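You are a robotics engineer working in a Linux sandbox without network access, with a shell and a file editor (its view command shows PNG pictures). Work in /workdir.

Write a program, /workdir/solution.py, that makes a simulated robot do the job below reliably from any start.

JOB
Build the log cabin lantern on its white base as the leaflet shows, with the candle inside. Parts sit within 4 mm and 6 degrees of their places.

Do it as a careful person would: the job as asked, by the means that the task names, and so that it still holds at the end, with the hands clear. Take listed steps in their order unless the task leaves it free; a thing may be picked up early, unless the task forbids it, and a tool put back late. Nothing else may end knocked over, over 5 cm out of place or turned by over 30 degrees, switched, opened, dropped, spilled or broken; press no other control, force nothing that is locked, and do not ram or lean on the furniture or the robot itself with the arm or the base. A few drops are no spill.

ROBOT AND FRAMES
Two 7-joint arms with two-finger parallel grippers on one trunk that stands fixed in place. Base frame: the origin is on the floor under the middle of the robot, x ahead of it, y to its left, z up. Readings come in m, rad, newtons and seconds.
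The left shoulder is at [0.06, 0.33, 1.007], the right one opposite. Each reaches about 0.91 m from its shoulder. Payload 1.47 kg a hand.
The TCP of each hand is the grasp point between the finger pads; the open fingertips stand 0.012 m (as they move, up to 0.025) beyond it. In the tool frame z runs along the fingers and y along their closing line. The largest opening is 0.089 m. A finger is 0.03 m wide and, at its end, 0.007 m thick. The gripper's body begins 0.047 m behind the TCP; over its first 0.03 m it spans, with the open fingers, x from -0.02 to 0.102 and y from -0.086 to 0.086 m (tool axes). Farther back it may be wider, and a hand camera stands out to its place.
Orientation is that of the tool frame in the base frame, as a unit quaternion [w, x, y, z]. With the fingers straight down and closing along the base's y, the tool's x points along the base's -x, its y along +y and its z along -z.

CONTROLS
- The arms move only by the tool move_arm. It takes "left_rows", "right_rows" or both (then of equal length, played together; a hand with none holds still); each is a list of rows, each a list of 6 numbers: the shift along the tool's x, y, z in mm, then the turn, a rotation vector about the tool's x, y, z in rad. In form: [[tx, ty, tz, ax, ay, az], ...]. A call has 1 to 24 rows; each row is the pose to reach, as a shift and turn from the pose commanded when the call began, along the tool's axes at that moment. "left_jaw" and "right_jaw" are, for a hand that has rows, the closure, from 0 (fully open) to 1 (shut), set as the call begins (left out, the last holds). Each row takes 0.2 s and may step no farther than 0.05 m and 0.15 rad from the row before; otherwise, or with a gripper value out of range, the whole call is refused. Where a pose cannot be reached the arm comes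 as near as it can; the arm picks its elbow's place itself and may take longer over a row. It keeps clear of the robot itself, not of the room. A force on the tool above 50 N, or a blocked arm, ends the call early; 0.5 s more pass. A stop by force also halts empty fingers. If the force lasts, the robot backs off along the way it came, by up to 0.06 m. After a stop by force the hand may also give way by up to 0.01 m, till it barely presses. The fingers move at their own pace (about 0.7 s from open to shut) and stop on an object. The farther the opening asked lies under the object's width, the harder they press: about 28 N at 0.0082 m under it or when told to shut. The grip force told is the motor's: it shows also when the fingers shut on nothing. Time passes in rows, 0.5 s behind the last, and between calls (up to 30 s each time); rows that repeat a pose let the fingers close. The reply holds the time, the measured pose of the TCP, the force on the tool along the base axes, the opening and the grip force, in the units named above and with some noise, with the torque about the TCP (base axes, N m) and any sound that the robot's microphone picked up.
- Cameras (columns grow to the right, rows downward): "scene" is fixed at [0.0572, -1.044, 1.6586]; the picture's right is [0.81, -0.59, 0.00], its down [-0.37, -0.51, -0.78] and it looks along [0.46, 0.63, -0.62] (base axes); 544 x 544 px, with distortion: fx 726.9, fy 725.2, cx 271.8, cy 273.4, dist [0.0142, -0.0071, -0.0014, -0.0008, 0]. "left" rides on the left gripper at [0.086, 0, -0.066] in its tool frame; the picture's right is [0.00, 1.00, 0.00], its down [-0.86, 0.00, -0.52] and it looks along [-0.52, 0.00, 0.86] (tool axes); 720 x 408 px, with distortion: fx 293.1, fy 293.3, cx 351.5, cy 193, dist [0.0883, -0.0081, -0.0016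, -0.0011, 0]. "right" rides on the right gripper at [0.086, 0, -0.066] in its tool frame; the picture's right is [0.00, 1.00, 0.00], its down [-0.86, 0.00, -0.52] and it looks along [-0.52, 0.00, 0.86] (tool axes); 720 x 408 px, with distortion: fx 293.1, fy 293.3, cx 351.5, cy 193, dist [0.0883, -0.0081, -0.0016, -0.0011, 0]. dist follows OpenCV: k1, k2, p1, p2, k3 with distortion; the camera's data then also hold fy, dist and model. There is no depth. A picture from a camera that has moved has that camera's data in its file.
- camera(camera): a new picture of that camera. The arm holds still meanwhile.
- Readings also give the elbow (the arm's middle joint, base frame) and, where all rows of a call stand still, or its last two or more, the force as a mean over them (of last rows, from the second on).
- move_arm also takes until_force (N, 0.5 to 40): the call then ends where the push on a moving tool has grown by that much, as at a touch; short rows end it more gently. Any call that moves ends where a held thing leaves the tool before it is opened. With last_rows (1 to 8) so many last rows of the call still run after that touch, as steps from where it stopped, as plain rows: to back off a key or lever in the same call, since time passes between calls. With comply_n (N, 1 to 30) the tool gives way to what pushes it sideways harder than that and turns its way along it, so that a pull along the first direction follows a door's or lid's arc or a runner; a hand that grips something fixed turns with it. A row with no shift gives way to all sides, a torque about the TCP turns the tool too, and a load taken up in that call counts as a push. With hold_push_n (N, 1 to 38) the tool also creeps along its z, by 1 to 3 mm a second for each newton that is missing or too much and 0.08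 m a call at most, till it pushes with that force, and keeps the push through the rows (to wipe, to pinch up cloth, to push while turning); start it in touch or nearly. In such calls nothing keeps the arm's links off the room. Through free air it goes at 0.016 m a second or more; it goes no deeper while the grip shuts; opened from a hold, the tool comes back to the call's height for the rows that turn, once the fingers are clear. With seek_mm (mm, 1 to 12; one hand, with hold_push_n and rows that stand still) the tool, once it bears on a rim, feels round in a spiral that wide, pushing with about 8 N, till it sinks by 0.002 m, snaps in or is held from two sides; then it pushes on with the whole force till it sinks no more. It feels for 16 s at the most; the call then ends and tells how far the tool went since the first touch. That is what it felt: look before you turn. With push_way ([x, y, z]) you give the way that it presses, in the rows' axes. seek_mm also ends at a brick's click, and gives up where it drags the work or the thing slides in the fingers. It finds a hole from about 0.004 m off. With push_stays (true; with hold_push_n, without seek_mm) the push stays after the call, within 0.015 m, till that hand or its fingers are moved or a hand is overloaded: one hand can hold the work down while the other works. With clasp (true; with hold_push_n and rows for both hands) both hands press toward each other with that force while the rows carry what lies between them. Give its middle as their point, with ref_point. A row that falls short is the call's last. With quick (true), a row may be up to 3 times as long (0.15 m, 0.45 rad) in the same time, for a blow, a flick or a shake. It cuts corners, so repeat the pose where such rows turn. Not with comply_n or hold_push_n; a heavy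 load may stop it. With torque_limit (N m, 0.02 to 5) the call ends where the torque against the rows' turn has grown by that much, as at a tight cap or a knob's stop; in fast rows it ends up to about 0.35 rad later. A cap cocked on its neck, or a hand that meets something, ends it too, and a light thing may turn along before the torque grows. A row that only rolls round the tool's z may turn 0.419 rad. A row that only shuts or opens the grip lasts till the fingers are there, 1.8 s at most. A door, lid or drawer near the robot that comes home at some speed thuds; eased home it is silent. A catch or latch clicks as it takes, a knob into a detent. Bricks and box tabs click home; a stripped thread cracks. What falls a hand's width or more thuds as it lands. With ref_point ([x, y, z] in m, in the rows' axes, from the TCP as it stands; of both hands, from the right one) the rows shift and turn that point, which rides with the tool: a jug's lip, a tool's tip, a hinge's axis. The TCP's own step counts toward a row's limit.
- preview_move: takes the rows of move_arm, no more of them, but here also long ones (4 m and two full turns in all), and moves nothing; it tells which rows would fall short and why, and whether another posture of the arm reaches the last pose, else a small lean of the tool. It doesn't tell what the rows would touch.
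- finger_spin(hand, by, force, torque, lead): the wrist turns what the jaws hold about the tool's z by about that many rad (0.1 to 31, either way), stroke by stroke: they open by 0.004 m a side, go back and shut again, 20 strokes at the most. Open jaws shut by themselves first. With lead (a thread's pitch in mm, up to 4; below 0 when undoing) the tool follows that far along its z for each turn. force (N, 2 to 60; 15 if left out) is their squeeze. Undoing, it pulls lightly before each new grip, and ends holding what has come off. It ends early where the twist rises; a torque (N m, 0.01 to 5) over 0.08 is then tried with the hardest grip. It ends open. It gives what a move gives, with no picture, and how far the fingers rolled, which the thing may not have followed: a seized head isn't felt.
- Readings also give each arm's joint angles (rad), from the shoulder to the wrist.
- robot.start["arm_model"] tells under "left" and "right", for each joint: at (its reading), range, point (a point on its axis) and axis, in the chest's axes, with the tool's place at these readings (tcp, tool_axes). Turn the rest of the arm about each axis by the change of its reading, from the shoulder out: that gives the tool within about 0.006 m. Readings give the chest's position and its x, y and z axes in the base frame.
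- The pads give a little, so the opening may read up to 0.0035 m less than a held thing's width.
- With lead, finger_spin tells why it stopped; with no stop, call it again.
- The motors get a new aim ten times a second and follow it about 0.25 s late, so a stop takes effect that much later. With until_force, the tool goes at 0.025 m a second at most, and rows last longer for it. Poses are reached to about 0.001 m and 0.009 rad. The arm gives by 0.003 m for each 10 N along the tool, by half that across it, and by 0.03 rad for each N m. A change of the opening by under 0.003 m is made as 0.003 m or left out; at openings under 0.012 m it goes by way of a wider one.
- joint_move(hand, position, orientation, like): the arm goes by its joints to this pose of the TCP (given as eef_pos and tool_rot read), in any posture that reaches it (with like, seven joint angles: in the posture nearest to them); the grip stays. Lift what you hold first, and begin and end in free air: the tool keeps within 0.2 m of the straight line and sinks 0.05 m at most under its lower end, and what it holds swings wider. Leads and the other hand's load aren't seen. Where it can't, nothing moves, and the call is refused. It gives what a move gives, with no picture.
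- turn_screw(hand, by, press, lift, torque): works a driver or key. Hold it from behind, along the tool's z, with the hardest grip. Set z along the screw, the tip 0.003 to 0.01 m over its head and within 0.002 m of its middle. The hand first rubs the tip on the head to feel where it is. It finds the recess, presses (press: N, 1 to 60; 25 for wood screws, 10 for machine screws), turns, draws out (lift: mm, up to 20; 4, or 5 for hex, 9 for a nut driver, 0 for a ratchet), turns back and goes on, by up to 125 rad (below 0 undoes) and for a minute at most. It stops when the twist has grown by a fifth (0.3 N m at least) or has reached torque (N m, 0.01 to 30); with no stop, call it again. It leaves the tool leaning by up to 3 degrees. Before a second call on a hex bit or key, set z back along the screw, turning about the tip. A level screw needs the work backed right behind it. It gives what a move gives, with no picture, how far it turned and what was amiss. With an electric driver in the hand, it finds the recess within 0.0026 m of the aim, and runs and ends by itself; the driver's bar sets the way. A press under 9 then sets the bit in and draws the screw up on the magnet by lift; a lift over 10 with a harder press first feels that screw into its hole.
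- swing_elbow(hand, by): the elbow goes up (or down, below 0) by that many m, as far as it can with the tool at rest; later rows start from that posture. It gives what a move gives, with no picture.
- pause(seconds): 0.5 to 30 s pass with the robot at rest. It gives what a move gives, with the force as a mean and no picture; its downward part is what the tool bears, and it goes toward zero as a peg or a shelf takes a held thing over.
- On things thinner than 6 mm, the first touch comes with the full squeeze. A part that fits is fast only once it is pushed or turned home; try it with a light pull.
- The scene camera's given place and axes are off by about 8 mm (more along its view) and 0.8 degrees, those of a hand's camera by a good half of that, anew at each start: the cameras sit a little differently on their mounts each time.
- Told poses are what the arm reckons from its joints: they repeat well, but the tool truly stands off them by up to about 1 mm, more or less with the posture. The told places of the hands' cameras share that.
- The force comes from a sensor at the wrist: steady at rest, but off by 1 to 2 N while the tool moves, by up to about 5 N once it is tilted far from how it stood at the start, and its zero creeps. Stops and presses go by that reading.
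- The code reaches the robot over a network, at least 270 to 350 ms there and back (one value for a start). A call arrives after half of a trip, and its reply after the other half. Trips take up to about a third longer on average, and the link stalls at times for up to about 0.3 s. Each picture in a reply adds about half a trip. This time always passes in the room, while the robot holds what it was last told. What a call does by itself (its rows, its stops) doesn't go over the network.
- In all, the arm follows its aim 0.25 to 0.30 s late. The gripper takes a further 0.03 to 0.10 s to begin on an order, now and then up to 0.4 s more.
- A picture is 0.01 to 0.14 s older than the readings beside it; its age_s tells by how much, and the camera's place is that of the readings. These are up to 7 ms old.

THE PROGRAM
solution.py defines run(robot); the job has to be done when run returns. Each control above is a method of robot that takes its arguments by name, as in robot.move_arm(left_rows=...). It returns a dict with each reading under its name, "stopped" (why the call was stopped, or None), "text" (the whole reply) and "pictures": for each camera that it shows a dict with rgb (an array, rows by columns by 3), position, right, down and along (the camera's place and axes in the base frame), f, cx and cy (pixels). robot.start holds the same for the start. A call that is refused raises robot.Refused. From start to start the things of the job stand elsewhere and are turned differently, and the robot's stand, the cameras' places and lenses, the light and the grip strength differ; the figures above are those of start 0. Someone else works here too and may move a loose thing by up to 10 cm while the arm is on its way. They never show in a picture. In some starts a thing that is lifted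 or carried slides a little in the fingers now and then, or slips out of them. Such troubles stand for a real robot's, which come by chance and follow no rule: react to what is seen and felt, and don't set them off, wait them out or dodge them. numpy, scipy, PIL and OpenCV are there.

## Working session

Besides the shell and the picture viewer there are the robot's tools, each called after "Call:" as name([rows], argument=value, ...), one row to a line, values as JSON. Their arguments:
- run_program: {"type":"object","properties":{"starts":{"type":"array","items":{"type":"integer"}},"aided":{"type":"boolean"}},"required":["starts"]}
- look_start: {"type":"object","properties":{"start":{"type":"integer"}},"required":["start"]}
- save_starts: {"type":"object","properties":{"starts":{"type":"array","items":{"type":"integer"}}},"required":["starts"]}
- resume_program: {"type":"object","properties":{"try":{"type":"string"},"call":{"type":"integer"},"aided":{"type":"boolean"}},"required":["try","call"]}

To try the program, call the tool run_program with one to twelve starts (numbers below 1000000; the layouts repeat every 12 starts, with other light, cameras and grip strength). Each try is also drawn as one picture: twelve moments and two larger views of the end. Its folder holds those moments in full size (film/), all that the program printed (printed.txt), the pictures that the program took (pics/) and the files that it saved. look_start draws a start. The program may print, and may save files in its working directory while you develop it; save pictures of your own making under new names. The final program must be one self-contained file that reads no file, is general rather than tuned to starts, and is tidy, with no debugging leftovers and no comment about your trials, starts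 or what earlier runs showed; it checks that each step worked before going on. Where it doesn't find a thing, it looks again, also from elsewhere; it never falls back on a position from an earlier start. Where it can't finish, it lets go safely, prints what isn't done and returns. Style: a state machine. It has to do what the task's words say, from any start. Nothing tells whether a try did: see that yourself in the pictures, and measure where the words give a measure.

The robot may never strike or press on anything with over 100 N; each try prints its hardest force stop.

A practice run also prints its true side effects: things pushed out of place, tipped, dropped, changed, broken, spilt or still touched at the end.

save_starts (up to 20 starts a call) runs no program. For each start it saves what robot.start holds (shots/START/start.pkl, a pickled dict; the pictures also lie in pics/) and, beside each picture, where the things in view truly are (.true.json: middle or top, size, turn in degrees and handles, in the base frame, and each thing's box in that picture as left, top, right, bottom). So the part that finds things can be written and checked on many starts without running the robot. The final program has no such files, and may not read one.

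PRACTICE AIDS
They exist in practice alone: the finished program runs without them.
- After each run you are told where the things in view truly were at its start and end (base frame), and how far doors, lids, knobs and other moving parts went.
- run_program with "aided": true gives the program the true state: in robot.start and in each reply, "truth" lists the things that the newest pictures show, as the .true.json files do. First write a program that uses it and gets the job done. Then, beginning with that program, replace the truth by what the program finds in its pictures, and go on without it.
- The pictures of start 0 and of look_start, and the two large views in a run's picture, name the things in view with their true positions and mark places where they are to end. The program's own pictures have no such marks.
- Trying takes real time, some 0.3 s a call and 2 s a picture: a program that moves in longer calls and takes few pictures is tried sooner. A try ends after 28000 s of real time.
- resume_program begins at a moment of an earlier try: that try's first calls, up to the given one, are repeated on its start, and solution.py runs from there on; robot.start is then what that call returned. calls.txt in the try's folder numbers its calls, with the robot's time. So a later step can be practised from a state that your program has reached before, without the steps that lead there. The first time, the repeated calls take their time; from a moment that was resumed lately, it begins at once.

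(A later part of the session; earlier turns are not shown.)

```bash
cd /workdir && python3 w/sum.py 040 -q | cut -c1-170
```

```text
== 040_start109 1192 538  The lantern is built.
     424 193 move r 6 [ 590.9 -401.6 797.6] F [-0.4 -0.4 0.1] w0.0 stopped in row 5 (right hand): the held thing left the tool; the commanded pose is now the
     424 193 DROPPED
     438 202 gather upright [('short log', ([ 595.1, -402.1, 750.7]), ([-0., 0., 1.]), 'e0.81 c0.89')]
     539 248 move l 6 [588.6 238.2 799. ] F [-0.9 0.2 -0.4] w0.0 stopped in row 5 (left hand): the held thing left the tool; the commanded pose is now the 
     539 248 DROPPED
     551 254 REFUSED joint_move it found no way there; nothing moved
     566 257 move l 8 [433.8 307.9 904.6] F [0.3 2.7 0.8] w8ched as far as the arm can: row 8 (row 8: the arm would meet the robot's body; short by 0.008 m and 0.122 rad)
     566 258 gather upright [('pale log', ([586.6, 234.9, 750.6]), ([ 0., -0., 1.]), 'e0.71 c0.92')]
     577 262 lose pale log [586.5 235.1 739.8]
     577 262 see pale log e0.00 c-0.87 s0.99 moved [ 0.2 0.1 0. -0. -0. 0.2] LOST pale log
     590 268 REFUSED joint_move it found no way there; nothing moved
     605 271 move l 8 [433.9 316.3 907.6] F [0.4 2.4 0.4] w8ched as far as the arm can: row 6 (row 6: the arm would meet the robot's body; short by 0.004 m and 0.052 rad)
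     605 271 gather upright [('pale log', ([670.8, 249.4, 750.6]), ([-0. , 0.6, 0.8]), 'e0.61 c0.90')]
     681 304 move l 9 [637.8 386. 864.8] F [-0.2 0.7 -0.7] w0.0 stopped in row 9 (left hand): the held thing left the tool; the commanded pose is now the 
     681 304 DROPPED
     695 312 gather upright [('gable', ([640.1, 387.3, 773.1]), ([ 0., -0., 1.]), 'e0.77 c0.70')]
    1007 457 see board e0.73 c0.63 s0.65 moved [ 0.1 -0.2 -3.8 -0.2 -0.3 0.1] 
      heights 2.4 2.4 2.2 1116 506  chimney [8
   worst seat 1.9 inspected 2.3
== 040_start114 1047 476  The lantern is built.
      heights 2.3 2.0 1.7  971 445  chimney [7
   worst seat 1.3 inspected 1.2
== 040_start115 1138 503  The lantern is built.
     182 75 BASE [-2.9 -0.1 0. -0. -0. -0. ]
     931 421 insp BAD board [ 3.2 -10.8 -0.3 -0.2 0.7 3.1] e0.66 c0.24 s0.28 abs 11.3
     948 425 see board e0.95 c0.42 s0.98 moved [-2.8 8.7 0. -0.7 -0.9 -2.8] 
      heights 2.7 2.8 2.8 1059 471  chimney [8
   worst seat 1.1 inspected 11.3
== 040_start116 1283 572  The lantern is built.
     223 94 see short log e0.29 c0.39 s0.96 moved [-20.5 -7. 0.2 0.2 0.6 -0.2] 
     223 94 lose short log [ 588.8 -306.2 739.7]
     235 100 REFUSED joint_move it found no way there; nothing moved
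     241 102 gather fallen [('short log', ([ 552.4, -301.4, 750.2]), ([0. , 0.1, 1. ]), 'e0.73 c0.91')]
     344 152 join r 0 [684.9 71.2 909.6] F [ 0.2 0. -0.1] w0.0 stopped (right hand): the held thing left the tool; the commanded pose is now the measured
     344 152 DROPPED
     382 168 gather piled [('pale log', ([673. , 5.2, 790.9]), ([-0.2, -0.9, 0.3]), 'e0.77 c0.86')]
     579 256 move r 6 [528.8 195.7 807.7] F [0.1 0.1 0.1] w0.0 stopped in row 6 (right hand): the held thing left the tool; the commanded pose is now the
     579 256 DROPPED
     591 261 REFUSED joint_move it found no way there; nothing moved
     605 264 move l 8 [423.7 319.7 920.1] F [ 0.9 0. -0.3]ached as far as the arm can: row 1 (row 1: the arm would meet the robot's body; short by 0.003 m and 0.07 rad)
     605 264 gather upright [('pale log', ([526. , 220.3, 750.7]), ([0., 0., 1.]), 'e0.82 c0.89')]
     756 332 move r 9 [ 760.1 -497.7 850.3] F [-0.3 0.1 0. ] w0.0 stopped in row 8 (right hand): the held thing left the tool; the commanded pose is now the
     756 332 DROPPED
     765 337 gather upright [('gable', ([ 764.4, -499. , 773.1]), ([-0., 0., 1.]), 'e0.78 c0.76')]
      heights 5.2 0.6  802 351  gable [ 76
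     889 393 see ridge e0.84 c0.81 s1.53 moved [-0.9 0.3 -4.7 0.4 1.6 0.3] 
     962 425 move l 6 [549.1 -72.6 819.2] F [-0.1 0.8 -1.1] w0.0 stopped in row 6 (left hand): the held thing left the tool; the commanded pose is now the 
     962 425 DROPPED
     990 439 route None gaps 40.0 40.0 cpu 5.5 [-1.6 1.4 1.5 2.5 -0.6 0.4 -0.8] [ 2.9 0.8 -1.9 3. -2.8 0.7 -2.5]
     990 439 route None gaps 40.0 40.0 cpu 3.0 [-1.6 1.4 1.5 2.5 -0.6 0.4 -0.8] [ 2.9 0.8 -1.9 3. -2.8 0.7 -2.5]
     990 439 gather upright [('board', ([551.7, -75.5, 750.7]), ([-0., -0., 1.]), 'e0.68 c0.82')]
    1021 450 see board e0.76 c0.61 s0.66 moved [ 1.2 -0.1 -4.2 0.2 -0.8 0.2] 
    1158 518 see tree e0.65 c0.74 s0.93 moved [-0.4 -1.4 -6. -0.4 0.2 0.2] 
      heights 2.1 2.1 2.2 1210 541  chimney [7
    1236 554 see tree e0.72 c0.68 s0.94 moved [-0.6 -0.7 -3.3 -0.3 1. 0.4] 
   worst seat 1.9 inspected 2.4
== 040_start117 1169 523  The lantern is built.
     48 24 survey 18 ['pale log'] [966.9 29.5] [array([-6.5, -0.3, 2.6, 0.1, -0.4, 0.1]), array([ 0.4, -0.2, 4.3, 
     123 43 gather piled [('pale log', ([518.5, 259.9, 749.9]), ([0., 0., 1.]), 'e0.50 c0.87')]
      heights 4.5 3.8 2.4  257 102  dark log [
      heights 6.3 2.4 2.3  402 168  pale log [
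     472 201 lose tree [ 524.6 -512.1 740. ]
     472 201 see short log e0.92 c0.86 s1.00 moved [-0.1 -0.7 0. 0. 0. -0.2] LOST tree
     486 209 gather upright [('tree', ([ 554. , -560.4, 780.8]), ([0., 0., 1.]), 'e0.77 c0.80')]
     993 447 BASE [0. 0. 0. 0. 0. 0.]
      heights 9.7 10.0 0.0 1129 507  tree [ 554
   worst seat 1.2 inspected 1.9
== 040_start118 1531 660  Stopped: not found: tree | Not in place: tree
     225 97 move r 6 [ 599.8 -227.9 809.2] F [ 0.2 0.4 -0.1] w0.0 stopped in row 6 (right hand): the held thing left the tool; the commanded pose is now the
     225 97 DROPPED
     241 104 gather upright [('short log', ([ 607.8, -229.9, 750.7]), ([0., 0., 1.]), 'e0.79 c0.90')]
     504 229 see pale log e0.32 c0.61 s0.83 moved [-29.6 16.9 -0.1 -0.1 -0.2 -0.5] 
     504 229 lose pale log [517.1 199.2 739.4]
     515 234 REFUSED joint_move it found no way there; nothing moved
     531 237 move l 8 [392.9 282.9 905.8] F [-1. -2.3 -5.9]ached as far as the arm can: row 6 (row 6: the arm would meet the robot's body; short by 0.01 m and 0.157 rad)
     549 246 gather upright [('pale log', ([513.7, 175.2, 750.4]), ([-0., -0., 1.]), 'e0.79 c0.95')]
     574 257 see pale log e0.80 c0.52 s0.65 moved [ 1.2 -0.3 3.8 -0.6 -1.5 -0.2] 
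      heights 3.2 3.4 3.0  593 264  pale log [
     711 321 see gable e0.70 c0.79 s0.99 moved [-0.1 -0.3 -4. 0.1 -0.8 -0.2] 
      heights 6.2 1.2  726 326  gable [ 74
     889 404 move r 6 [ 751.9 -354.5 812.8] F [0.3 0.2 0.5] w0.0 stopped in row 5 (right hand): the held thing left the tool; the commanded pose is now the
     889 404 DROPPED
     904 412 gather upright [('board', ([ 753.5, -353. , 751. ]), ([-0., 0., 1.]), 'e0.71 c0.79')]
    1009 463 see board e0.66 c0.54 s0.56 moved [ 3.5 -0.3 0.7 0.8 1.9 -0.1] 
      heights 2.8 2.1 2.0 1027 470  board [557
    1030 473 seated board [-2.2 -0.5 -0.4 -0.2 0.1 0. ]
    1053 484 insp ok board [-1.6 0.4 -0.3 0. -0.1 -0. ] e0.92 c0.73 s1.97 abs 3.2
      heights 9.6 2.9 0.3 1097 501  tree [ 617
    1120 513 join l 0 [708.1 4.2 975.8] F [ 0. 0.1 -1.8] w0.0 stopped (left hand): the held thing left the tool; the commanded pose is now the measured 
    1120 513 DROPPED
    1177 542 gather fallen [('chimney', ([ 883.7, -202. , 753.3]), ([-1. , -0.3, 0.1]), 'e0.74 c0.63')]
    1272 576 seated chimney [ 2.4 0.4 0. 0.1 -0. 0. ]
    1295 585 DROPPED
    1296 586 join r 0 [ 659.9 -146.5 872. ] F [ 0. 0.7 -0.2] w0.0 stopped (right hand): the held thing left the tool; the commanded pose is now the measured
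    1298 587 join r 0 [ 643. -213.7 980. ] F [-0.4 0.9 -0.5] w0.0 heard: thud
   worst seat 2.4 inspected 3.2
== 040_start119  998 471  The lantern is built.
      heights 10.4 -0.3  959 455  tree [ 548
   worst seat 1.6 inspected 1.7
== 040_start120 1051 477  The lantern is built.
      heights 2.1 1.8 1.9  975 445  chimney [8
   worst seat 1.1 inspected 1.9
== 040_start122 1066 484  The lantern is built.
     525 239 BASE [-1.4 0.4 -0.5 -0. -0. -0.1]
      heights 1.7 1.5  991 452  chimney [8
   worst seat 1.6 inspected 2.2
== 040_start123 1079 502  The lantern is built.
     476 223 lose pale log [541.8 239.9 739.6]
     476 223 see pale log e0.01 c-0.57 s0.64 moved [ 5.8 46.7 -0.1 0.2 0.1 0.3] LOST pale log
     494 230 REFUSED joint_move it found no way there; nothing moved
     499 231 move l 8 [399.6 358.4 882.2] F [-0.3 -0.3 -0.7]ched as far as the arm can: row 7 (row 7: the arm would meet the robot's body; short by 0.033 m and 0.087 rad)
     499 231 REFUSED joint_move it found no way there; nothing moved
     502 232 move l 9 [397.1 386.8 889.3] F [-0.3 0. -0.6]ached as far as the arm can: row 6 (row 6: the arm would meet the robot's body; short by 0.01 m and 0.017 rad)
     502 232 gather upright [('pale log', ([540.7, 148. , 750.8]), ([-0., -0., 1.]), 'e0.74 c0.90')]
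      heights 1.8 1.9 1.8 1009 471  chimney [7
   worst seat 1.3 inspected 1.4
== 040_start124 1053 482  The lantern is built.
     216 94 see short log e0.91 c0.85 s1.00 moved [30.4 5. 0.2 0.1 -0.4 0.2] 
      heights 1.9 1.8 1.7  625 287  gable [ 84
      heights 2.5 2.4 2.1  982 452  chimney [7
   worst seat 2.0 inspected 2.5
== 040_start125 1071 486  The lantern is built.
     683 309 see ridge e0.67 c0.55 s0.41 moved [ 1.8 1.4 -3.1 1. -1.4 -0.9] 
      heights -3.2  690 312  ridge [ 91
      heights 9.2 -0.6 1032 470  tree [ 617
   worst seat 1.9 inspected 1.7
```

```bash
cd /workdir && cat w/s.sh; w/s.sh runs/040_start118 574 600 220; ls runs/040_start118/film; grep -n "" runs/040_start118/calls.txt | sed -n 580,590p | cut -c1-400
```

```text
#!/bin/bash
awk -v a=$2 -v b=$3 '$2>=a && $2<=b' /workdir/runs/$1/log.txt | sed 's/stopped in row [0-9]* ([a-z]* hand):/STOP/; s/slack.*\]//; s/  */ /g' | cut -c1-${4:-120}
00_0s.png
01_41s.png
02_106s.png
03_178s.png
04_258s.png
05_359s.png
06_504s.png
07_700s.png
08_911s.png
09_1123s.png
10_1359s.png
11_1532s.png
580:580 1284.8 s move_arm
581:581 1285.1 s camera
582:582 1289.5 s move_arm
583:583 1290.8 s move_arm
584:584 1293.2 s move_arm
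585:585 1295.4 s joint_move
586:586 1296.4 s joint_move
587:587 1298.4 s joint_move
588:588 1300.2 s joint_move
589:589 1302.2 s move_arm
590:590 1302.6 s cameraawk: fatal: cannot open file `/workdir/runs/runs/040_start118/log.txt' for reading: No such file or directory
```

View /workdir/runs/040_start118/film.png

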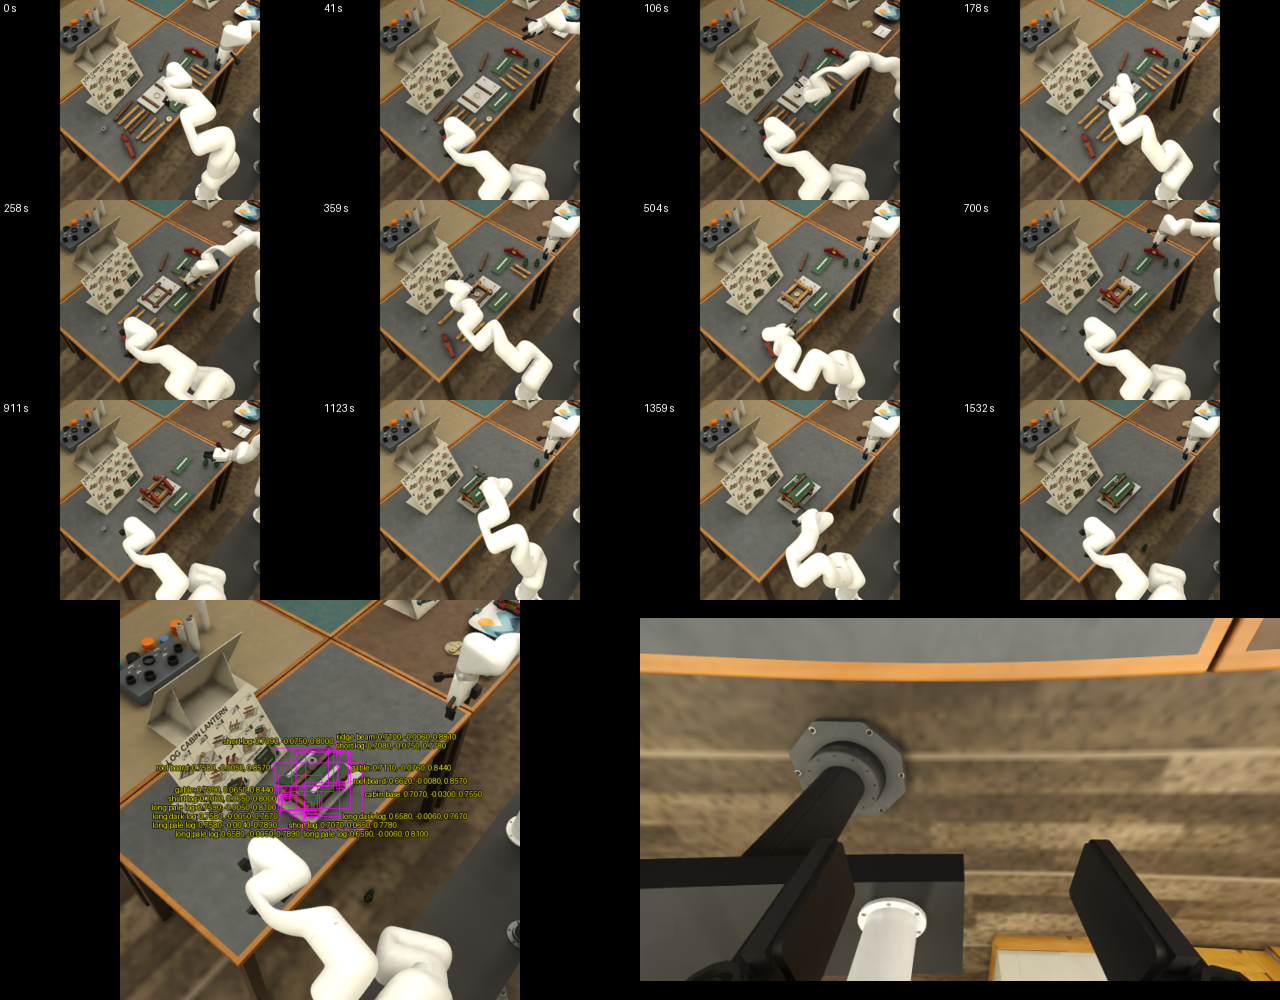

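```bash
cd /workdir && w/s.sh 040_start118 576 592 240; cat src/g_arm.py; cat src/c_holds.py
```

```text
1272 576 see chimney e0.79 c0.26 s1.00 moved [-0.2 -0.3 0. 0.1 -0. 0. ] 
1272 576 seated chimney [ 2.4 0.4 0. 0.1 -0. 0. ]
1272 576 CHOOSE
1272 576 plan tree [ 547.7 -517.6 739.8] final [ 660.1 -143.2 756. ] right z [ -0. 2. -10.] [ 0. 2. -10.] w 34 at [ 0. -3. 57.7] cost 0.2 cpu 0.2
1272 576 APPROACH
1275 577 join r 0 [ 691.9 0.4 1096.7] F [-0.1 1. -0.4] w37.6 
1281 578 join r 0 [ 547.6 -520.9 906.7] F [ 0.2 0.8 -0.4] w37.6 
1281 578 swing len 2525 miss 0.03 dev 1 gap 40 ends 40 40
1283 579 join r 0 [ 547.7 -521.3 847.5] F [0. 0.9 0.3] w37.6 
1284 580 move r 1 [ 547.3 -520.7 847.7] F [ 0.1 0.9 -0.1] w42.9 
1284 581 see tree e0.79 c0.77 s1.00 moved [-0.1 -0.7 -0. -0. -0. 0.1] 
1284 581 GRASP
1289 582 move r 16 [ 548. -522.2 797.2] F [ 0.1 0.8 -0.2] w42.9 
1290 583 move r 1 [ 547.9 -522.4 797.3] F [ 0. 1.3 -0.2] w33.2 
1290 583 CARRY
1293 584 move r 8 [ 548. -521.4 855.3] F [ 0.1 1. -0.8] w25.5 
1295 585 join r 0 [ 661.5 -145.1 877.6] F [0.5 0.9 2.5] w0.0 
1295 585 swing len 1129 miss 0.02 dev 7 gap 31 ends 39 15
1295 585 DROPPED
1295 585 lose tree [ 662.2 -141.3 819.7]
1295 585 SEARCH
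1296 586 join r 0 [ 659.9 -146.5 872. ] F [ 0. 0.7 -0.2] w0.0 stopped (right hand): the held thing left the tool; the commanded pose is now the measured
1298 587 join r 0 [ 643. -213.7 980. ] F [-0.4 0.9 -0.5] w0.0 heard: thud
1298 587 swing len 766 miss 0.01 dev 2 gap 23 ends 18 40
1300 588 join r 0 [ 624.9 -279.3 927. ] F [-0.2 0.8 -0.2] w0.0 
1300 588 swing len 939 miss 0.01 dev 1 gap 40 ends 40 40
1302 589 move r 1 [ 624.9 -279.4 926.8] F [-0.2 0.9 -0.2] w88.9 
1308 591 join r 0 [ 504.4 -209.6 902.7] F [-0.2 0.8 -0.5] w88.9 
1308 591 swing len 2199 miss 0.07 dev 7 gap 40 ends 40 40
1308 592 VIEWS 2 of 3


# --------------------------------------------------------------------------------------
# An arm
# --------------------------------------------------------------------------------------


def line_of(start, end, step):
    """Poses from just after the start to the end, at most a step (mm) and 7 degrees apart."""
    distance, angle = apart(start, end)
    count = int(max(distance / step, angle / 7)) + 1
    return [between(start, end, (i + 1) / count) for i in range(count)]


class Arm:
    """`tool` is a guess carried by the told pose, so that pictures can correct it."""

    def __init__(self, robot, name):
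        start, self.side = robot.start, 1 if name == "left" else -1
        chest = pose(1000 * np.array(start["chest position"]), np.array(start["chest axes"]).T)
        self.robot, self.name = robot, name
        self.chain = Chain(start["arm_model"][name], chest, self.side)
        self.park = pose((450, 450 * self.side, 980)) @ turn(EX, 180)
        self.tool, self.mount, self.grip = Guess(), Guess(nominal=np.eye(4)), Guess()
        self._read(start)

    def _read(self, reply):
        def reading(name):
            return np.array(reply[f"{self.name}_{name}"], float)

        rotation = Rotation.from_quat(np.roll(reading("tool_rot"), -1)).as_matrix()
        self._stand(pose(1000 * reading("eef_pos"), rotation))
        self.joints, self.force = reading("joint angles"), reading("force")
        self.opening = min(1000 * float(reading("grip_width")), WIDEST)
        return reply["stopped"]

    def _stand(self, told):
        self.tool = self.grip.carrier = Guess(self.tool.local, Guess(told), nominal=np.eye(4))

    def follow(self, poses, opening=None, **options):
        """Takes the tool through the poses. Gives why it was stopped, or None."""
        if opening is not None:
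            options[f"{self.name}_jaw"] = float(np.clip(1 - opening / WIDEST, 0, 1))
        for first in range(0, len(poses), 24):
            rows = [to_twist(inverse(self.tool.pose) @ place).tolist() for place in poses[first:first + 24]]
            stopped = self._read(self.robot.move_arm(**{f"{self.name}_rows": rows}, **options))
            if stopped:
                return stopped
        return None

    def go(self, place, step=20, opening=None, **options):
        return self.follow(line_of(self.tool.pose, place, step), opening, **options)

    def set_opening(self, opening):
        return self.follow([self.tool.pose], opening)

    def swing(self, joints):
        """Goes to a posture by the joints; where that is refused, the tool takes the same way by rows."""
        place = self.chain.place(joints)[0]
        quaternion = np.roll(Rotation.from_matrix(place[:3, :3]).as_quat(), 1)
        try:
            reply = self.robot.joint_move(hand=self.name, position=(place[:3, 3] / 1000).tolist(),
                                          orientation=quaternion.tolist(), like=joints.tolist())
        except self.robot.Refused:
            places = [self.tool.pose] + [self.chain.place(q)[0] for q in np.linspace(self.joints, joints, 9)[1:]]
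            return self.follow([p for a, b in zip(places, places[1:]) for p in line_of(a, b, 35)])
        self.tool = Guess()
        return self._read(reply)

    def look(self, other):
        """A picture of the hand's camera, whose axes tell the tool's turn more finely than the readings do."""
        data = self.robot.camera(camera=self.name)["pictures"][self.name]
        u, _, v = np.linalg.svd(np.c_[data["right"], data["down"], data["along"]])
        self._stand(pose(self.tool.carrier.pose[:3, 3], u @ v @ CAMERA[:3, :3].T))
        joints = other.chain.place(other.joints)[1:]
        forearm = Solid(np.vstack([joint + box(*[(-55, 55)] * 3) for joint in joints]), BLACK)
        in_view = [(self.tool, hand_solids(round(self.opening))[:6]),
                   (other.tool, hand_solids(round(other.opening))), (Guess(), [forearm])]
        return Picture(data, self.tool, self.mount, in_view)

    def body(self):
        return Thing("hand", self.tool.pose, hand_shape(round(self.opening)))

    def view(self, eye, target, yaw):
        """The tool's pose that puts the camera at the eye, looking at the target."""
        along = unit(np.subtract(target, eye))
        right = unit(np.cross(along, turn(EZ, yaw)[:3, 0]))
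        return pose(eye, np.c_[right, np.cross(along, right), along]) @ inverse(CAMERA)


# --------------------------------------------------------------------------------------
# The leaflet's steps, and the ways to hold each part
# --------------------------------------------------------------------------------------


@dataclass(eq=False)
class Seat:
    """A part's place on the base. `on` are the seats that bear it, `part` is what sits there."""

    kind: str
    local: np.ndarray
    on: list
    part: Thing = None


def leaflet_steps():
    def walls(kind, course, on):
        across = turn(EZ, 90) @ pose(70 * EY) if course % 2 else pose(50 * EY)
        return [Seat(kind, CABIN @ turn(EZ, yaw) @ pose(course * COURSE * EZ) @ across, on) for yaw in (0, 180)]

    steps, below = [[Seat("candle", CABIN, [])]], []
    for number, name in enumerate(["dark log", "short log", "pale log", "short log", "pale log", "gable"]):
        below = walls(name, number, below)
        steps.append(below)
    ridge = [Seat("ridge", CABIN @ pose(105.4 * EZ), below)]
    slope = pose((0, -80, 74.5)) @ turn(EX, 33.05) @ pose((0, 41.6, -7.1))
    boards = [Seat("board", CABIN @ turn(EZ, yaw) @ slope, below) for yaw in (0, 180)]
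    trees = [Seat("tree", CABIN @ pose((140, y, 0)), []) for y in (-48, 48)]
    return steps + [ridge, boards, trees + [Seat("chimney", CABIN @ pose(130.7 * EZ), ridge)]]


ROUND = ("candle", "tree", "chimney")
WAISTS = {"candle": (12, 38, 5.5), "tree": (40.5, 34, 9), "chimney": (33, 28.6, 10)}  # height, width, depth


@lru_cache(maxsize=None)
def symmetries_of(kind):
    """The turns that leave a part looking the same."""
    turns = [turn(EZ, yaw) for yaw in range(0, 360, 15 if kind in ROUND else 180)]
    if kind.endswith("log"):
        turns += [t @ pose(2 * COURSE * EZ) @ turn(EX, 180) for t in turns]
    return np.array(turns)


def nearest_twin(kind, place, to):
    """Of the poses that look like this one, the one that is turned least from another."""
    twins = place @ symmetries_of(kind)
    twin = twins[np.sum(twins[:, :3, :3] * to[:3, :3], axis=(1, 2)).argmax()]
    return twin @ turn(EZ, heading(inverse(twin) @ to)) if kind in ROUND else twin


@lru_cache(maxsize=None)
def pad_point(lean, depth, width):
    """Where a contact lies on the pad (tool frame) when the leaning pad reaches that deep past it."""
    tip = fingertip(width)
    points = box(np.linspace(-15, 15, 61), [0], np.linspace(tip - 28, tip, 57))
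    way = turn(EY, -lean)[:3, 2]
    short = (points @ way).max() - depth - points @ way
    point = points[np.abs(short) < np.abs(short).min() + 0.5].mean(0)
    return point + way * ((points @ way).max() - depth - point @ way)


def pinch(centre, closing, inward, width, depth, leans, cost=0.0, exact=True):
    """Holds round one pair of contacts: (tool in the part's frame, width, cost, fit for a seat)."""
    frame = pose(centre, np.c_[np.cross(closing, inward), closing, inward])
    return [(frame @ turn(EZ, flip) @ turn(EY, lean) @ pose(-pad_point(lean, depth, width)),
             width, cost + 0.5 * (lean / 45) ** 2, exact) for flip in (0, 180) for lean in leans]


def log_holds(kind, rolled):
    """Holds of a log that lies rolled by so many degrees."""
    holds, leans, half = [], range(-60, 61, 10), 75 if kind == "short log" else 95
    for roll in range(-30, 31, 5):
        _, closing, up = turn(EX, roll - rolled)[:3, :3].T
        slant = np.radians(abs(roll))
        depth = (COURSE - 1.5 - (LOG_RADIUS + 10) * np.sin(slant)) / np.cos(slant)
        width = 2 * (COURSE if abs(closing[2]) > 0.96 else LOG_RADIUS)
        for x in range(55 - half, half - 54, 20):
            holds += pinch((x, 0, COURSE), closing, -up, width, round(depth, 1), leans,
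                           (roll / 11) ** 2 + 0.3 * (x / 30) ** 2)
    if rolled % 180 == 0:
        up = turn(EX, rolled)[:3, 2]
        for x in (6.4 - half, half - 6.4):
            holds += pinch((x, 0, COURSE) + 8.5 * up, EX, -up, 12.7, 2.2, leans, 3.0, False)
    return holds


def round_holds(height, width, depth, leans, cost=0.0, exact=True, tilt=0):
    """Holds across an upright round body, from a side that is tilted so many degrees from its top."""
    frames = [turn(EZ, yaw) @ turn(EY, tilt) for yaw in range(0, 360 if tilt % 180 else 180, 15)]
    return [hold for frame in frames
            for hold in pinch(height * EZ, frame[:3, 1], -frame[:3, 2], width, depth, leans, cost, exact)]


def upright_holds(kind):
    leans, all_round = range(-60, 61, 10), range(-180, 180, 15)
    if kind == "base":
        return [(CABIN @ tool, *rest) for tool, *rest in round_holds(3, 45.8, 2.2, leans)]
    if kind == "gable":
        return [hold for x in (-45, -30, 0, 30, 45)
                for hold in pinch((x, 0, 42 - abs(x) / 3), EY, -EZ, 22.2, 14, all_round, (x / 35) ** 2)]
    if kind == "ridge":
        return [hold for x in (-35, -18, 0, 18, 35)
                for hold in pinch((x, 0, 15), EY, -EZ, 18, 10, leans, 0.3 * (x / 30) ** 2)
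                ] + round_holds(32, 8, 5.2, leans, 1.0, False)
    if kind == "board":
        return [hold for x in (-30, 0, 30)
                for hold in pinch((x, 0, 18), EY, -EZ, 14, 3.8, leans, 0.5 * (x / 30) ** 2)
                ] + [hold for side in (-1, 1) for y in (-15, 0, 15)
                     for hold in pinch((92 * side, y, 9.9), EZ, -side * EX, 5.6, 7, leans, 2 + abs(y) / 30)]
    return round_holds(*WAISTS[kind], range(-120, 121, 10))


def width_between_pads(kind, tool, opening):
    x, y, z = (apply(inverse(tool), shape_of(kind).cloud) - fingertip(opening) * EZ).T
    return 2 * np.abs(y[(np.abs(x) < 16.5) & (z < 1) & (z > -40)]).max(initial=0)


def fallen_holds(kind):
    """Further holds, for a part that lies on its side or on its head."""
    leans, holds = range(-60, 61, 15), []
    if kind in ROUND:
        for height, width in [WAISTS[kind][:2]] + [(20.5, 42), (47, 34)] * (kind == "tree"):
            holds += round_holds(height, width, 7, leans, 0.5, tilt=90)
            holds += round_holds(height, width, 2, leans, 3, tilt=90)
        holds += round_holds(7, {"candle": 38, "tree": 26, "chimney": 24}[kind], 6, leans, 1.0, tilt=180)
        return [hold for hold in holds if abs(width_between_pads(kind, *hold[:2]) - hold[1]) < 1.5]
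    for side in (-1, 1):
        if kind == "gable":
            for y, depth in ((0, 9), (3, 6), (6, 4)):
                holds += pinch((0, -y * side, 33.1), EZ, side * EY, 66.3, depth, leans, 1 + y / 3, False)
            for end in (-1, 1):
                holds += pinch((88 * end, 0, 13.2), EZ, side * EY, 26.4, 7, range(-15, 16, 15), 6, False)
        elif kind == "ridge":
            for x, (y, depth) in itertools.product((-35, 35), ((0, 7), (3.5, 4))):
                holds += pinch((x, -y * side, 12.6), EZ, side * EY, 25.3, depth, leans, 1 + y / 3, False)
            for x, roll in itertools.product((-35, 35), (-20, 20)):
                _, inward, closing = turn(EX, roll)[:3, :3].T
                holds += pinch((x, -2.4 * side, 12.6), closing, side * inward, 28.3, 1.7, leans, 5, False)
            holds += pinch((35 * side, 0, 12), EY, EZ, 18, 8, leans, 1.0, False)
        else:
            holds += pinch((51.5 * side, 0, 3), EY, EZ, 44, 3, leans, 1.5, False)
            holds += pinch((15 * side, 0, 9.9), EY, EZ, 80.4, 6, leans, 1.5, False)
            holds += pinch((0, 32 * side, 9.9), EZ, -side * EY, 5.6, 7, leans, 2.5, False)
    return holds


@lru_cache(maxsize=None)
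def holds_of(kind, tipped=0):
    if kind.endswith("log"):
        holds = log_holds(kind, tipped)
    else:
        holds = upright_holds(kind) + (fallen_holds(kind) if tipped else [])
    return Holds(*map(np.array, zip(*holds)))


@dataclass
class Holds:
    tools: np.ndarray
    widths: np.ndarray
    costs: np.ndarray
    exact: np.ndarray

    def only(self, chosen):
        return Holds(self.tools[chosen], self.widths[chosen], self.costs[chosen], self.exact[chosen])


def holds_at(kind, place):
    if kind.endswith("log"):
        return holds_of(kind, 5 * round(np.degrees(np.arctan2(place[2, 1], place[2, 2])) / 5))
    return holds_of(kind, int(place[2, 2] < 0.8))
```

```bash
cd /workdir && cat src/h_plan.py
```

```text
# --------------------------------------------------------------------------------------
# Planning: free ways for the arm, and transfers of a part
# --------------------------------------------------------------------------------------

PLAY = 9  # how much wider than a part the fingers open to take it or let it go
LIFT = 40
SAG = {"gable": 30, "tree": 18, "ridge": 10}  # how far a part can slide down and still be held


class Room:
    """The table and some things on it, as obstacles."""

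    FAR = 40.0

    def __init__(self, things):
        self.clouds = [apply(thing.pose, thing.shape.cloud) for thing in things]
        self.middles = np.array([thing.middle for thing in things]).reshape(-1, 3)
        self.radii = np.array([thing.shape.radius for thing in things])

    def _near(self, middles, radii, limit):
        spans = np.linalg.norm(self.middles[:, None] - middles, axis=2) - self.radii[:, None] - radii
        return np.vstack([np.zeros((0, 3))] + [self.clouds[i] for i in np.flatnonzero(spans.min(1) < limit)])

    def gap(self, place, solids, limit=FAR, table=True):
        """The least distance from the solids, at this pose, to anything; at most the limit."""
        middles, radii = np.array([s.middle for s in solids]), np.array([s.radius for s in solids])
        corners = np.vstack([s.corners for s in solids])
        points = apply(inverse(place), self._near(apply(place, middles), radii, limit))
        points = points[np.all((points > corners.min(0) - limit) & (points < corners.max(0) + limit), 1)]
        least = min(limit, apply(place, corners)[:, 2].min() - TABLE) if table else limit
        for solid in solids:
            close = points[np.sum((points - solid.middle) ** 2, 1) < (solid.radius + max(least, 0)) ** 2]
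            least = min(least, solid.distance(close).min(initial=limit))
        return least

    def forearm_gap(self, elbow, wrist):
        middles = np.linspace(wrist, elbow, 8)
        points = self._near(middles, np.full(8, 60), self.FAR)[::4]
        spans = np.linalg.norm(points[:, None] - middles, axis=2)
        return min(spans.min(initial=np.inf), middles[:, 2].min() - TABLE) - 60


class Router:
    """Finds postures to pass through, by the joints, with the hand and its load clear of the room."""

    LEVERS = np.array([700, 700, 450, 450, 330, 330, 130])

    def __init__(self, room, arm, load=None, margin=18):
        self.room, self.chain, self.margin = room, arm.chain, margin
        self.hand, self.load = hand_solids(round(arm.opening)), load
        self.in_hand = load and inverse(arm.tool.pose) @ load.pose

    def gap(self, joints):
        tool, elbow, wrist = self.chain.place(joints)
        gaps = [self.room.gap(tool, self.hand), self.room.forearm_gap(elbow, wrist)]
        if self.load:
            gaps += [self.room.gap(shifted(tool @ self.in_hand, -sag * EZ), self.load.shape.solids)
                     for sag in {0, SAG.get(self.load.kind, 0)}]
        return min(gaps)

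    def length(self, start, end):
        """The farthest that any point of the hand can go between two postures."""
        return np.abs(end - start) @ self.LEVERS

    def clear(self, start, end):
        """Whether the way keeps the margin, which is wider for a long one.
        Near an end it may be as close as that end is."""
        length, done = self.length(start, end) + 1, 0
        first, last, margin = self.gap(start), self.gap(end), self.margin * np.clip(length / 1000, 1, 2)
        while done < length:
            needed = min(margin, first + 0.04 * done, last + 0.04 * (length - done)) - 2
            room = self.gap(start + (end - start) * done / length) - needed
            if room < 0:
                return False
            done += 12 + 1.5 * room
        return True

    def withdrawn(self, joints, lowest):
        """Free postures near this one, with the tool raised over that height and drawn toward the shoulder."""
        tool, found = self.chain.place(joints)[0], []
        inward = unit((self.chain.shoulder - tool[:3, 3]) * [1, 1, 0])
        for rise, pull in itertools.product((30, 60, 100, 160, 250), (0, 80, 170)):
            high = shifted(tool, max(lowest + rise - tool[2, 3], 0) * EZ + pull * inward)
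            high = shifted(high, max(14 - self.chain.spare(high), 0) * 1.3 * inward)
            posture = self.chain.posture(high, joints, 6)[0]
            if posture is not None and self.length(joints, posture) > 20 and self.gap(posture) > self.margin:
                found.append(posture)
        return found

    def halfway(self, start, end):
        """Free postures about halfway between two, with the tool raised."""
        a, b = (self.chain.place(joints)[0] for joints in (start, end))
        turned_half = self.chain.place((start + end) / 2)[0][:3, :3]
        tools = [pose((a + b)[:3, 3] / 2 + rise * EZ, rotation)
                 for rise in (80, 200) for rotation in (between(a, b, 0.5)[:3, :3], turned_half)]
        postures = [self.chain.posture(tool, (start + end) / 2, 3)[0] for tool in tools]
        return [joints for joints in postures if joints is not None and self.gap(joints) > self.margin]

    def sidestep(self, joints):
        """The posture itself or, in a tight place, one beside it that has more room."""
        if self.gap(joints) > self.margin:
            return joints
        tool = self.chain.place(joints)[0]
        beside = [self.chain.posture(shifted(tool, way), joints, 10)[0] for way in circle(35, 10, sides=8)]
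        return max([joints] + [q for q in beside if q is not None and self.clear(joints, q)], key=self.gap)

    def roundabout(self, start, end):
        """A route that steps aside where its ends are tight."""
        first, last = self.sidestep(start), self.sidestep(end)
        middle = None if first is start and last is end else self.route(first, last)
        return middle and [first] * (first is not start) + middle + [end] * (last is not end)

    def route(self, start, end):
        """The postures to go through, the end included; None where no way was found."""
        if self.clear(start, end):
            return [end]
        lowest = min(self.chain.place(joints)[0][2, 3] for joints in (start, end))
        ups, downs = ([[]] + [[q] for q in self.withdrawn(joints, lowest)] for joints in (start, end))
        ways = [[start, *up, *down, end] for up in ups for down in downs][1:]
        ways += [[start, *up, middle, *down, end]
                 for middle in self.halfway(start, end) for up in ups for down in downs]
        known = {}
        for way in sorted(ways, key=lambda way: sum(200 + self.length(a, b) for a, b in zip(way, way[1:]))):
            for a, b in sorted(zip(way, way[1:]), key=lambda leg: self.length(*leg)):
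                if (id(a), id(b)) not in known:
                    known[id(a), id(b)] = self.clear(a, b)
                if not known[id(a), id(b)]:
                    break
            else:
                return way[1:]
        return None


@dataclass
class Access:
    """How a hand gets to a part's place: the tool's pose there, and the poses and postures
    in free air from which it comes and to which it goes, empty and loaded."""

    tool: np.ndarray
    strain: float
    empty: np.ndarray
    empty_joints: np.ndarray
    loaded: np.ndarray
    loaded_joints: np.ndarray
    aloft: bool


@dataclass(eq=False)
class Transfer:
    planner: "Planner"
    part: Thing
    arm: Arm
    hold: np.ndarray
    width: float
    pick: Access
    goal: np.ndarray
    drop: Access
    cost: float


def cheapest(plans):
    return min(filter(None, plans), key=lambda plan: plan.cost, default=None)


class Planner:
    """Plans transfers of one part among the other things, unlike those that have failed.

    The part is not laid down near the point `shun`.
    """

    def __init__(self, arms, part, others, mat, failed, shun=None):
        self.arms, self.part, self.others, self.mat, self.failed = arms, part, others, mat, failed
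        self.room, self.shun = Room(others), shun

    @staticmethod
    def rough_costs(arm, places, holds):
        """For each place and hold: the strain by reach and view alone; inf where the table is in the way."""
        tools = places[:, None] @ holds.tools
        lowest = np.empty(tools.shape[:2])
        for width in np.unique(holds.widths):
            corners = np.vstack([s.corners for s in hand_solids(round(width))[:4] + hand_solids(round(width))[6:8]])
            rows = tools[:, holds.widths == width, 2]
            lowest[:, holds.widths == width] = (rows[..., :3] @ corners.T).min(-1) + rows[..., 3]
        spare = arm.chain.spare(tools)
        costs = stretch(spare) + (np.maximum(70 - tools[..., 2, :3] @ CAMERA[:3, 3], 0) / 30) ** 2
        return np.where((spare > 6) & (lowest > TABLE + 0.3), costs, np.inf)

    def access(self, arm, place, hold, width, near=None, aloft=False):
        """None where the hand cannot take or leave the part at this place with this hold."""
        tool, hand = place @ hold, hand_solids(round(min(width + PLAY, WIDEST)))
        room = Room([Thing(self.part.kind, place)])
        if self.room.gap(tool, hand[:4], 9) < (8 if aloft else 0.2) or room.gap(tool, hand[4:], 6) < 3:
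            return None
        leeway = self.room.gap(tool, hand[4:], 16)
        if leeway < (12 if aloft else 4):
            return None
        joints, strain = arm.chain.posture(tool, near, 0.15)
        if joints is None or self.room.forearm_gap(*arm.chain.place(joints)[1:]) < 10:
            return None
        lift = 0 if aloft else LIFT + SAG.get(self.part.kind, 0)
        loaded = shifted(tool, lift * EZ)
        loaded_joints, loaded_strain = arm.chain.posture(loaded, joints, 10)
        if loaded_joints is None or np.abs(loaded_joints - joints).max() > 0.6:
            return None
        if min(self.room.gap(shifted(tool, share * lift * EZ), hand, 3) for share in (0.25, 0.6, 1)) < 1:
            return None
        upward, wanted = unit(EZ - tool[2, 1] * tool[:3, 1]), 25 if aloft else 12
        for way in (-tool[:3, 2],) if aloft else (upward, unit(upward - tool[:3, 2]), -tool[:3, 2]):
            for distance in range(10, 120, 10):
                empty = shifted(tool, distance * way)
                gap = min(r.gap(empty, hand, wanted + 2) for r in (room, self.room))
                if gap < 1.5 or gap > wanted:
                    break
            empty_joints, empty_strain = arm.chain.posture(empty, joints, 10) if gap > wanted else (None, 0)
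            if empty_joints is not None and np.abs(empty_joints - joints).max() < 0.6:
                strain = max(strain, loaded_strain, empty_strain) + ((16 - leeway) / 5) ** 2
                return Access(tool, strain, empty, empty_joints, loaded, loaded_joints, aloft)
        return None

    def best(self, start, goals, extras, holds, vet=lambda transfer, index: 0.0, aloft=(False, False), arms=None):
        """The cheapest transfer from the start to one of the goals, each of which has an extra cost.

        `vet` gives the further cost of a transfer that has been found to the goal of that index.
        `aloft` tells whether the start and the goals are places in the air.
        """
        options, arms = [], arms or self.arms
        for number, arm in enumerate(arms):
            at_start = self.rough_costs(arm, start[None], holds)[0] + holds.costs
            for failure in (plan for plan in self.failed if plan.arm is arm):
                tools = start @ holds.tools
                near = np.linalg.norm(tools[:, :3, 3] - failure.pick.tool[:3, 3], axis=1) < 50
                at_start += 3 * (near & (np.sum(tools[:, :3, :3] * failure.pick.tool[:3, :3], (1, 2)) > 2.8))
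            usable = np.argsort(at_start)[:np.isfinite(at_start).sum()]
            turns = np.arccos(np.clip((np.sum(goals[:, :3, :3] * start[:3, :3], (1, 2)) - 1) / 2, -1, 1))
            costs = self.rough_costs(arm, goals, holds.only(usable)) + at_start[usable]
            costs += (extras + 0.1 * turns ** 2)[:, None]
            goal, hold = np.nonzero(np.isfinite(costs))
            options.append(np.c_[costs[goal, hold], np.full(len(goal), number), goal, usable[hold]])
        options = np.vstack(options)
        picks, misses, best, checks = {}, Counter(), None, 800
        for cost, *indices in options[np.argsort(options[:, 0])]:
            number, goal, index = map(int, indices)
            arm, hold, width = arms[number], holds.tools[index], holds.widths[index]
            if checks < 0 or (best and cost > best.cost - 0.3):
                break
            if (number, index) not in picks:
                picks[number, index], checks = self.access(arm, start, hold, width, None, aloft[0]), checks - 0.3
            pick = picks[number, index]
            if pick is None or misses[number, index] > 40:
                continue
            drop, checks = self.access(arm, goals[goal], hold, width, pick.loaded_joints, aloft[1]), checks - 1
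            misses[number, index] += 1
            if drop:
                cost += 0.5 * (pick.strain + drop.strain)
                cost += 0.1 * np.abs(pick.loaded_joints - drop.loaded_joints).max() ** 2
                transfer = Transfer(self, self.part, arm, hold, width, pick, goals[goal], drop, cost)
                if best is None or cost < best.cost:
                    transfer.cost += vet(transfer, goal)
                if transfer.cost < (best.cost if best else np.inf):
                    best, checks = transfer, min(checks, 100)
        return best

    def direct(self, start, seat):
        holds, goals = holds_at(self.part.kind, start), seat @ symmetries_of(self.part.kind)
        return self.best(start, goals, np.zeros(len(goals)), holds.only(holds.exact))

    def free_places(self, rest, near):
        """Some poses on the mat, of the part lying like this, with room round them; and their costs."""
        room = 2 * ndimage.distance_transform_edt(height_map(self.others) <= TABLE)
        spots, places, costs = box(range(520, 800, 20), range(-600, 601, 20), [TABLE]), [], []
        for yaw in range(0, 360, 30):
            lying = turn(EZ, yaw) @ rest
            points = spots[:, None] + apply(lying, self.part.shape.skin[:60])
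            gaps = room[cells_of(points)].min(1)
            cost = np.linalg.norm(spots - near, axis=1) / 300 + np.maximum(60 - gaps, 0) / 25
            cost[(gaps < 22) | ~within(points, self.mat, 25).all(1)] = np.inf
            if self.shun is not None:
                cost += 3 * (np.linalg.norm(spots - self.shun, axis=1) < 220)
            for _ in range(6):
                if np.isfinite(cost.min()):
                    places.append(shifted(lying, spots[cost.argmin()]))
                    costs.append(cost.min())
                    cost[np.linalg.norm(spots - spots[cost.argmin()], axis=1) < 70] = np.inf
        return np.array(places).reshape(-1, 4, 4), np.array(costs)

    @cached_property
    def upright_places(self):
        return self.free_places(np.eye(4), self.part.middle)

    def aside(self):
        """A transfer that sets the part upright on a free place of the mat."""
        return self.best(self.part.pose, *self.upright_places, holds_at(self.part.kind, self.part.pose))

    def nearer(self):
        """A transfer that lays the part, as it lies now, where it is easier to reach."""
        start, rests = self.part.pose, rests_of(self.part.kind)
        rest = rests[np.argmax(rests[:, 2, :3] @ start[2, :3])]
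        places, extras = self.free_places(rest, (600, start[1, 3], TABLE))
        return self.best(start, places, 3 * extras, holds_at(self.part.kind, start))

    def slid(self, x):
        """A transfer that draws the part over the mat toward the robot, as near to that x as there is room."""
        start, solids = self.part.pose, self.part.shape.solids
        room = Room([other for other in self.others if other.carrier is not self.part])
        needed = room.gap(start, solids, 16, False) - 1
        shifts = np.array([shift for shift in box(range(-150, -19, 10), range(-40, 41, 20), [0])
                           if all(room.gap(shifted(start, share * shift), solids, 16, False) > needed
                                  for share in (0.25, 0.5, 0.75, 1))]).reshape(-1, 3)
        places = np.array([shifted(start, shift) for shift in shifts]).reshape(-1, 4, 4)
        extras = np.abs(places[:, 0, 3] - x) / 10 + np.abs(shifts[:, 1]) / 40
        return self.best(start, places, extras, holds_of(self.part.kind))

    def taken_over(self, taker, place, hand):
        """A transfer out of another hand, which holds the part at this place, to the mat."""
        planner = Planner([taker], self.part, self.others + [hand], self.mat, self.failed)
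        return planner.best(place, *self.upright_places, holds_of(self.part.kind), aloft=(True, False))

    def handed(self):
        """A transfer to a place in the air, from which the other hand can set the part upright on the mat."""
        start, shape, plans = self.part.pose, self.part.shape, []
        for giver, taker in itertools.permutations(self.arms):
            def vet(first, _):
                hand = Thing("hand", first.drop.tool, hand_shape(round(first.width)))
                second = self.taken_over(taker, first.goal, hand)
                return second.cost if second else np.inf

            places = np.array([pose(spot) @ turn(EX, tilt * giver.side) @ turn(EZ, yaw) @ pose(-shape.middle)
                               for spot in box((570, 630), (-200, 0, 200), (870, 920, 980))
                               for tilt in (0, 35, 70) for yaw in range(0, 360, 30)])
            places = places[[self.room.gap(place, shape.solids, 50) > 45 for place in places]]
            extras = (places[:, 2, :3] @ shape.middle + places[:, 2, 3] - 870) / 80
            plans.append(self.best(start, places, extras, holds_at(self.part.kind, start), vet, (False, True), [giver]))
        return cheapest(plans)

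    def staged(self, seat, spare_seats):
        """A transfer to a place (on the mat, or a spare seat) from which the part can go to its seat."""
        kind, start = self.part.kind, self.part.pose
        twins = symmetries_of(kind)
        places, extras = self.upright_places
        if len(spare_seats):
            places = np.vstack([places] + [place @ twins for place in spare_seats])
            extras = np.r_[extras, np.zeros(len(places) - len(extras))]
        onward = np.full(len(places), np.inf)
        holds = holds_of(kind).only(holds_of(kind).exact)
        for arm in self.arms:
            at_seat = self.rough_costs(arm, seat @ twins, holds).min(0) + holds.costs
            usable = np.argsort(at_seat)[:400]
            for twin in twins[::len(twins) // 2] if kind in ROUND else twins:
                costs = self.rough_costs(arm, places @ twin, holds.only(usable)) + at_seat[usable]
                onward = np.minimum(onward, costs.min(1, initial=np.inf))
        places, extras, onward = (array[np.isfinite(onward)] for array in (places, extras, onward))

        @lru_cache(maxsize=None)
        def further(index):
            second = self.direct(places[index], seat)
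            return second.cost - onward[index] if second else np.inf

        return self.best(start, places, 3 + extras + onward, holds_at(kind, start), lambda _, index: further(index))
```

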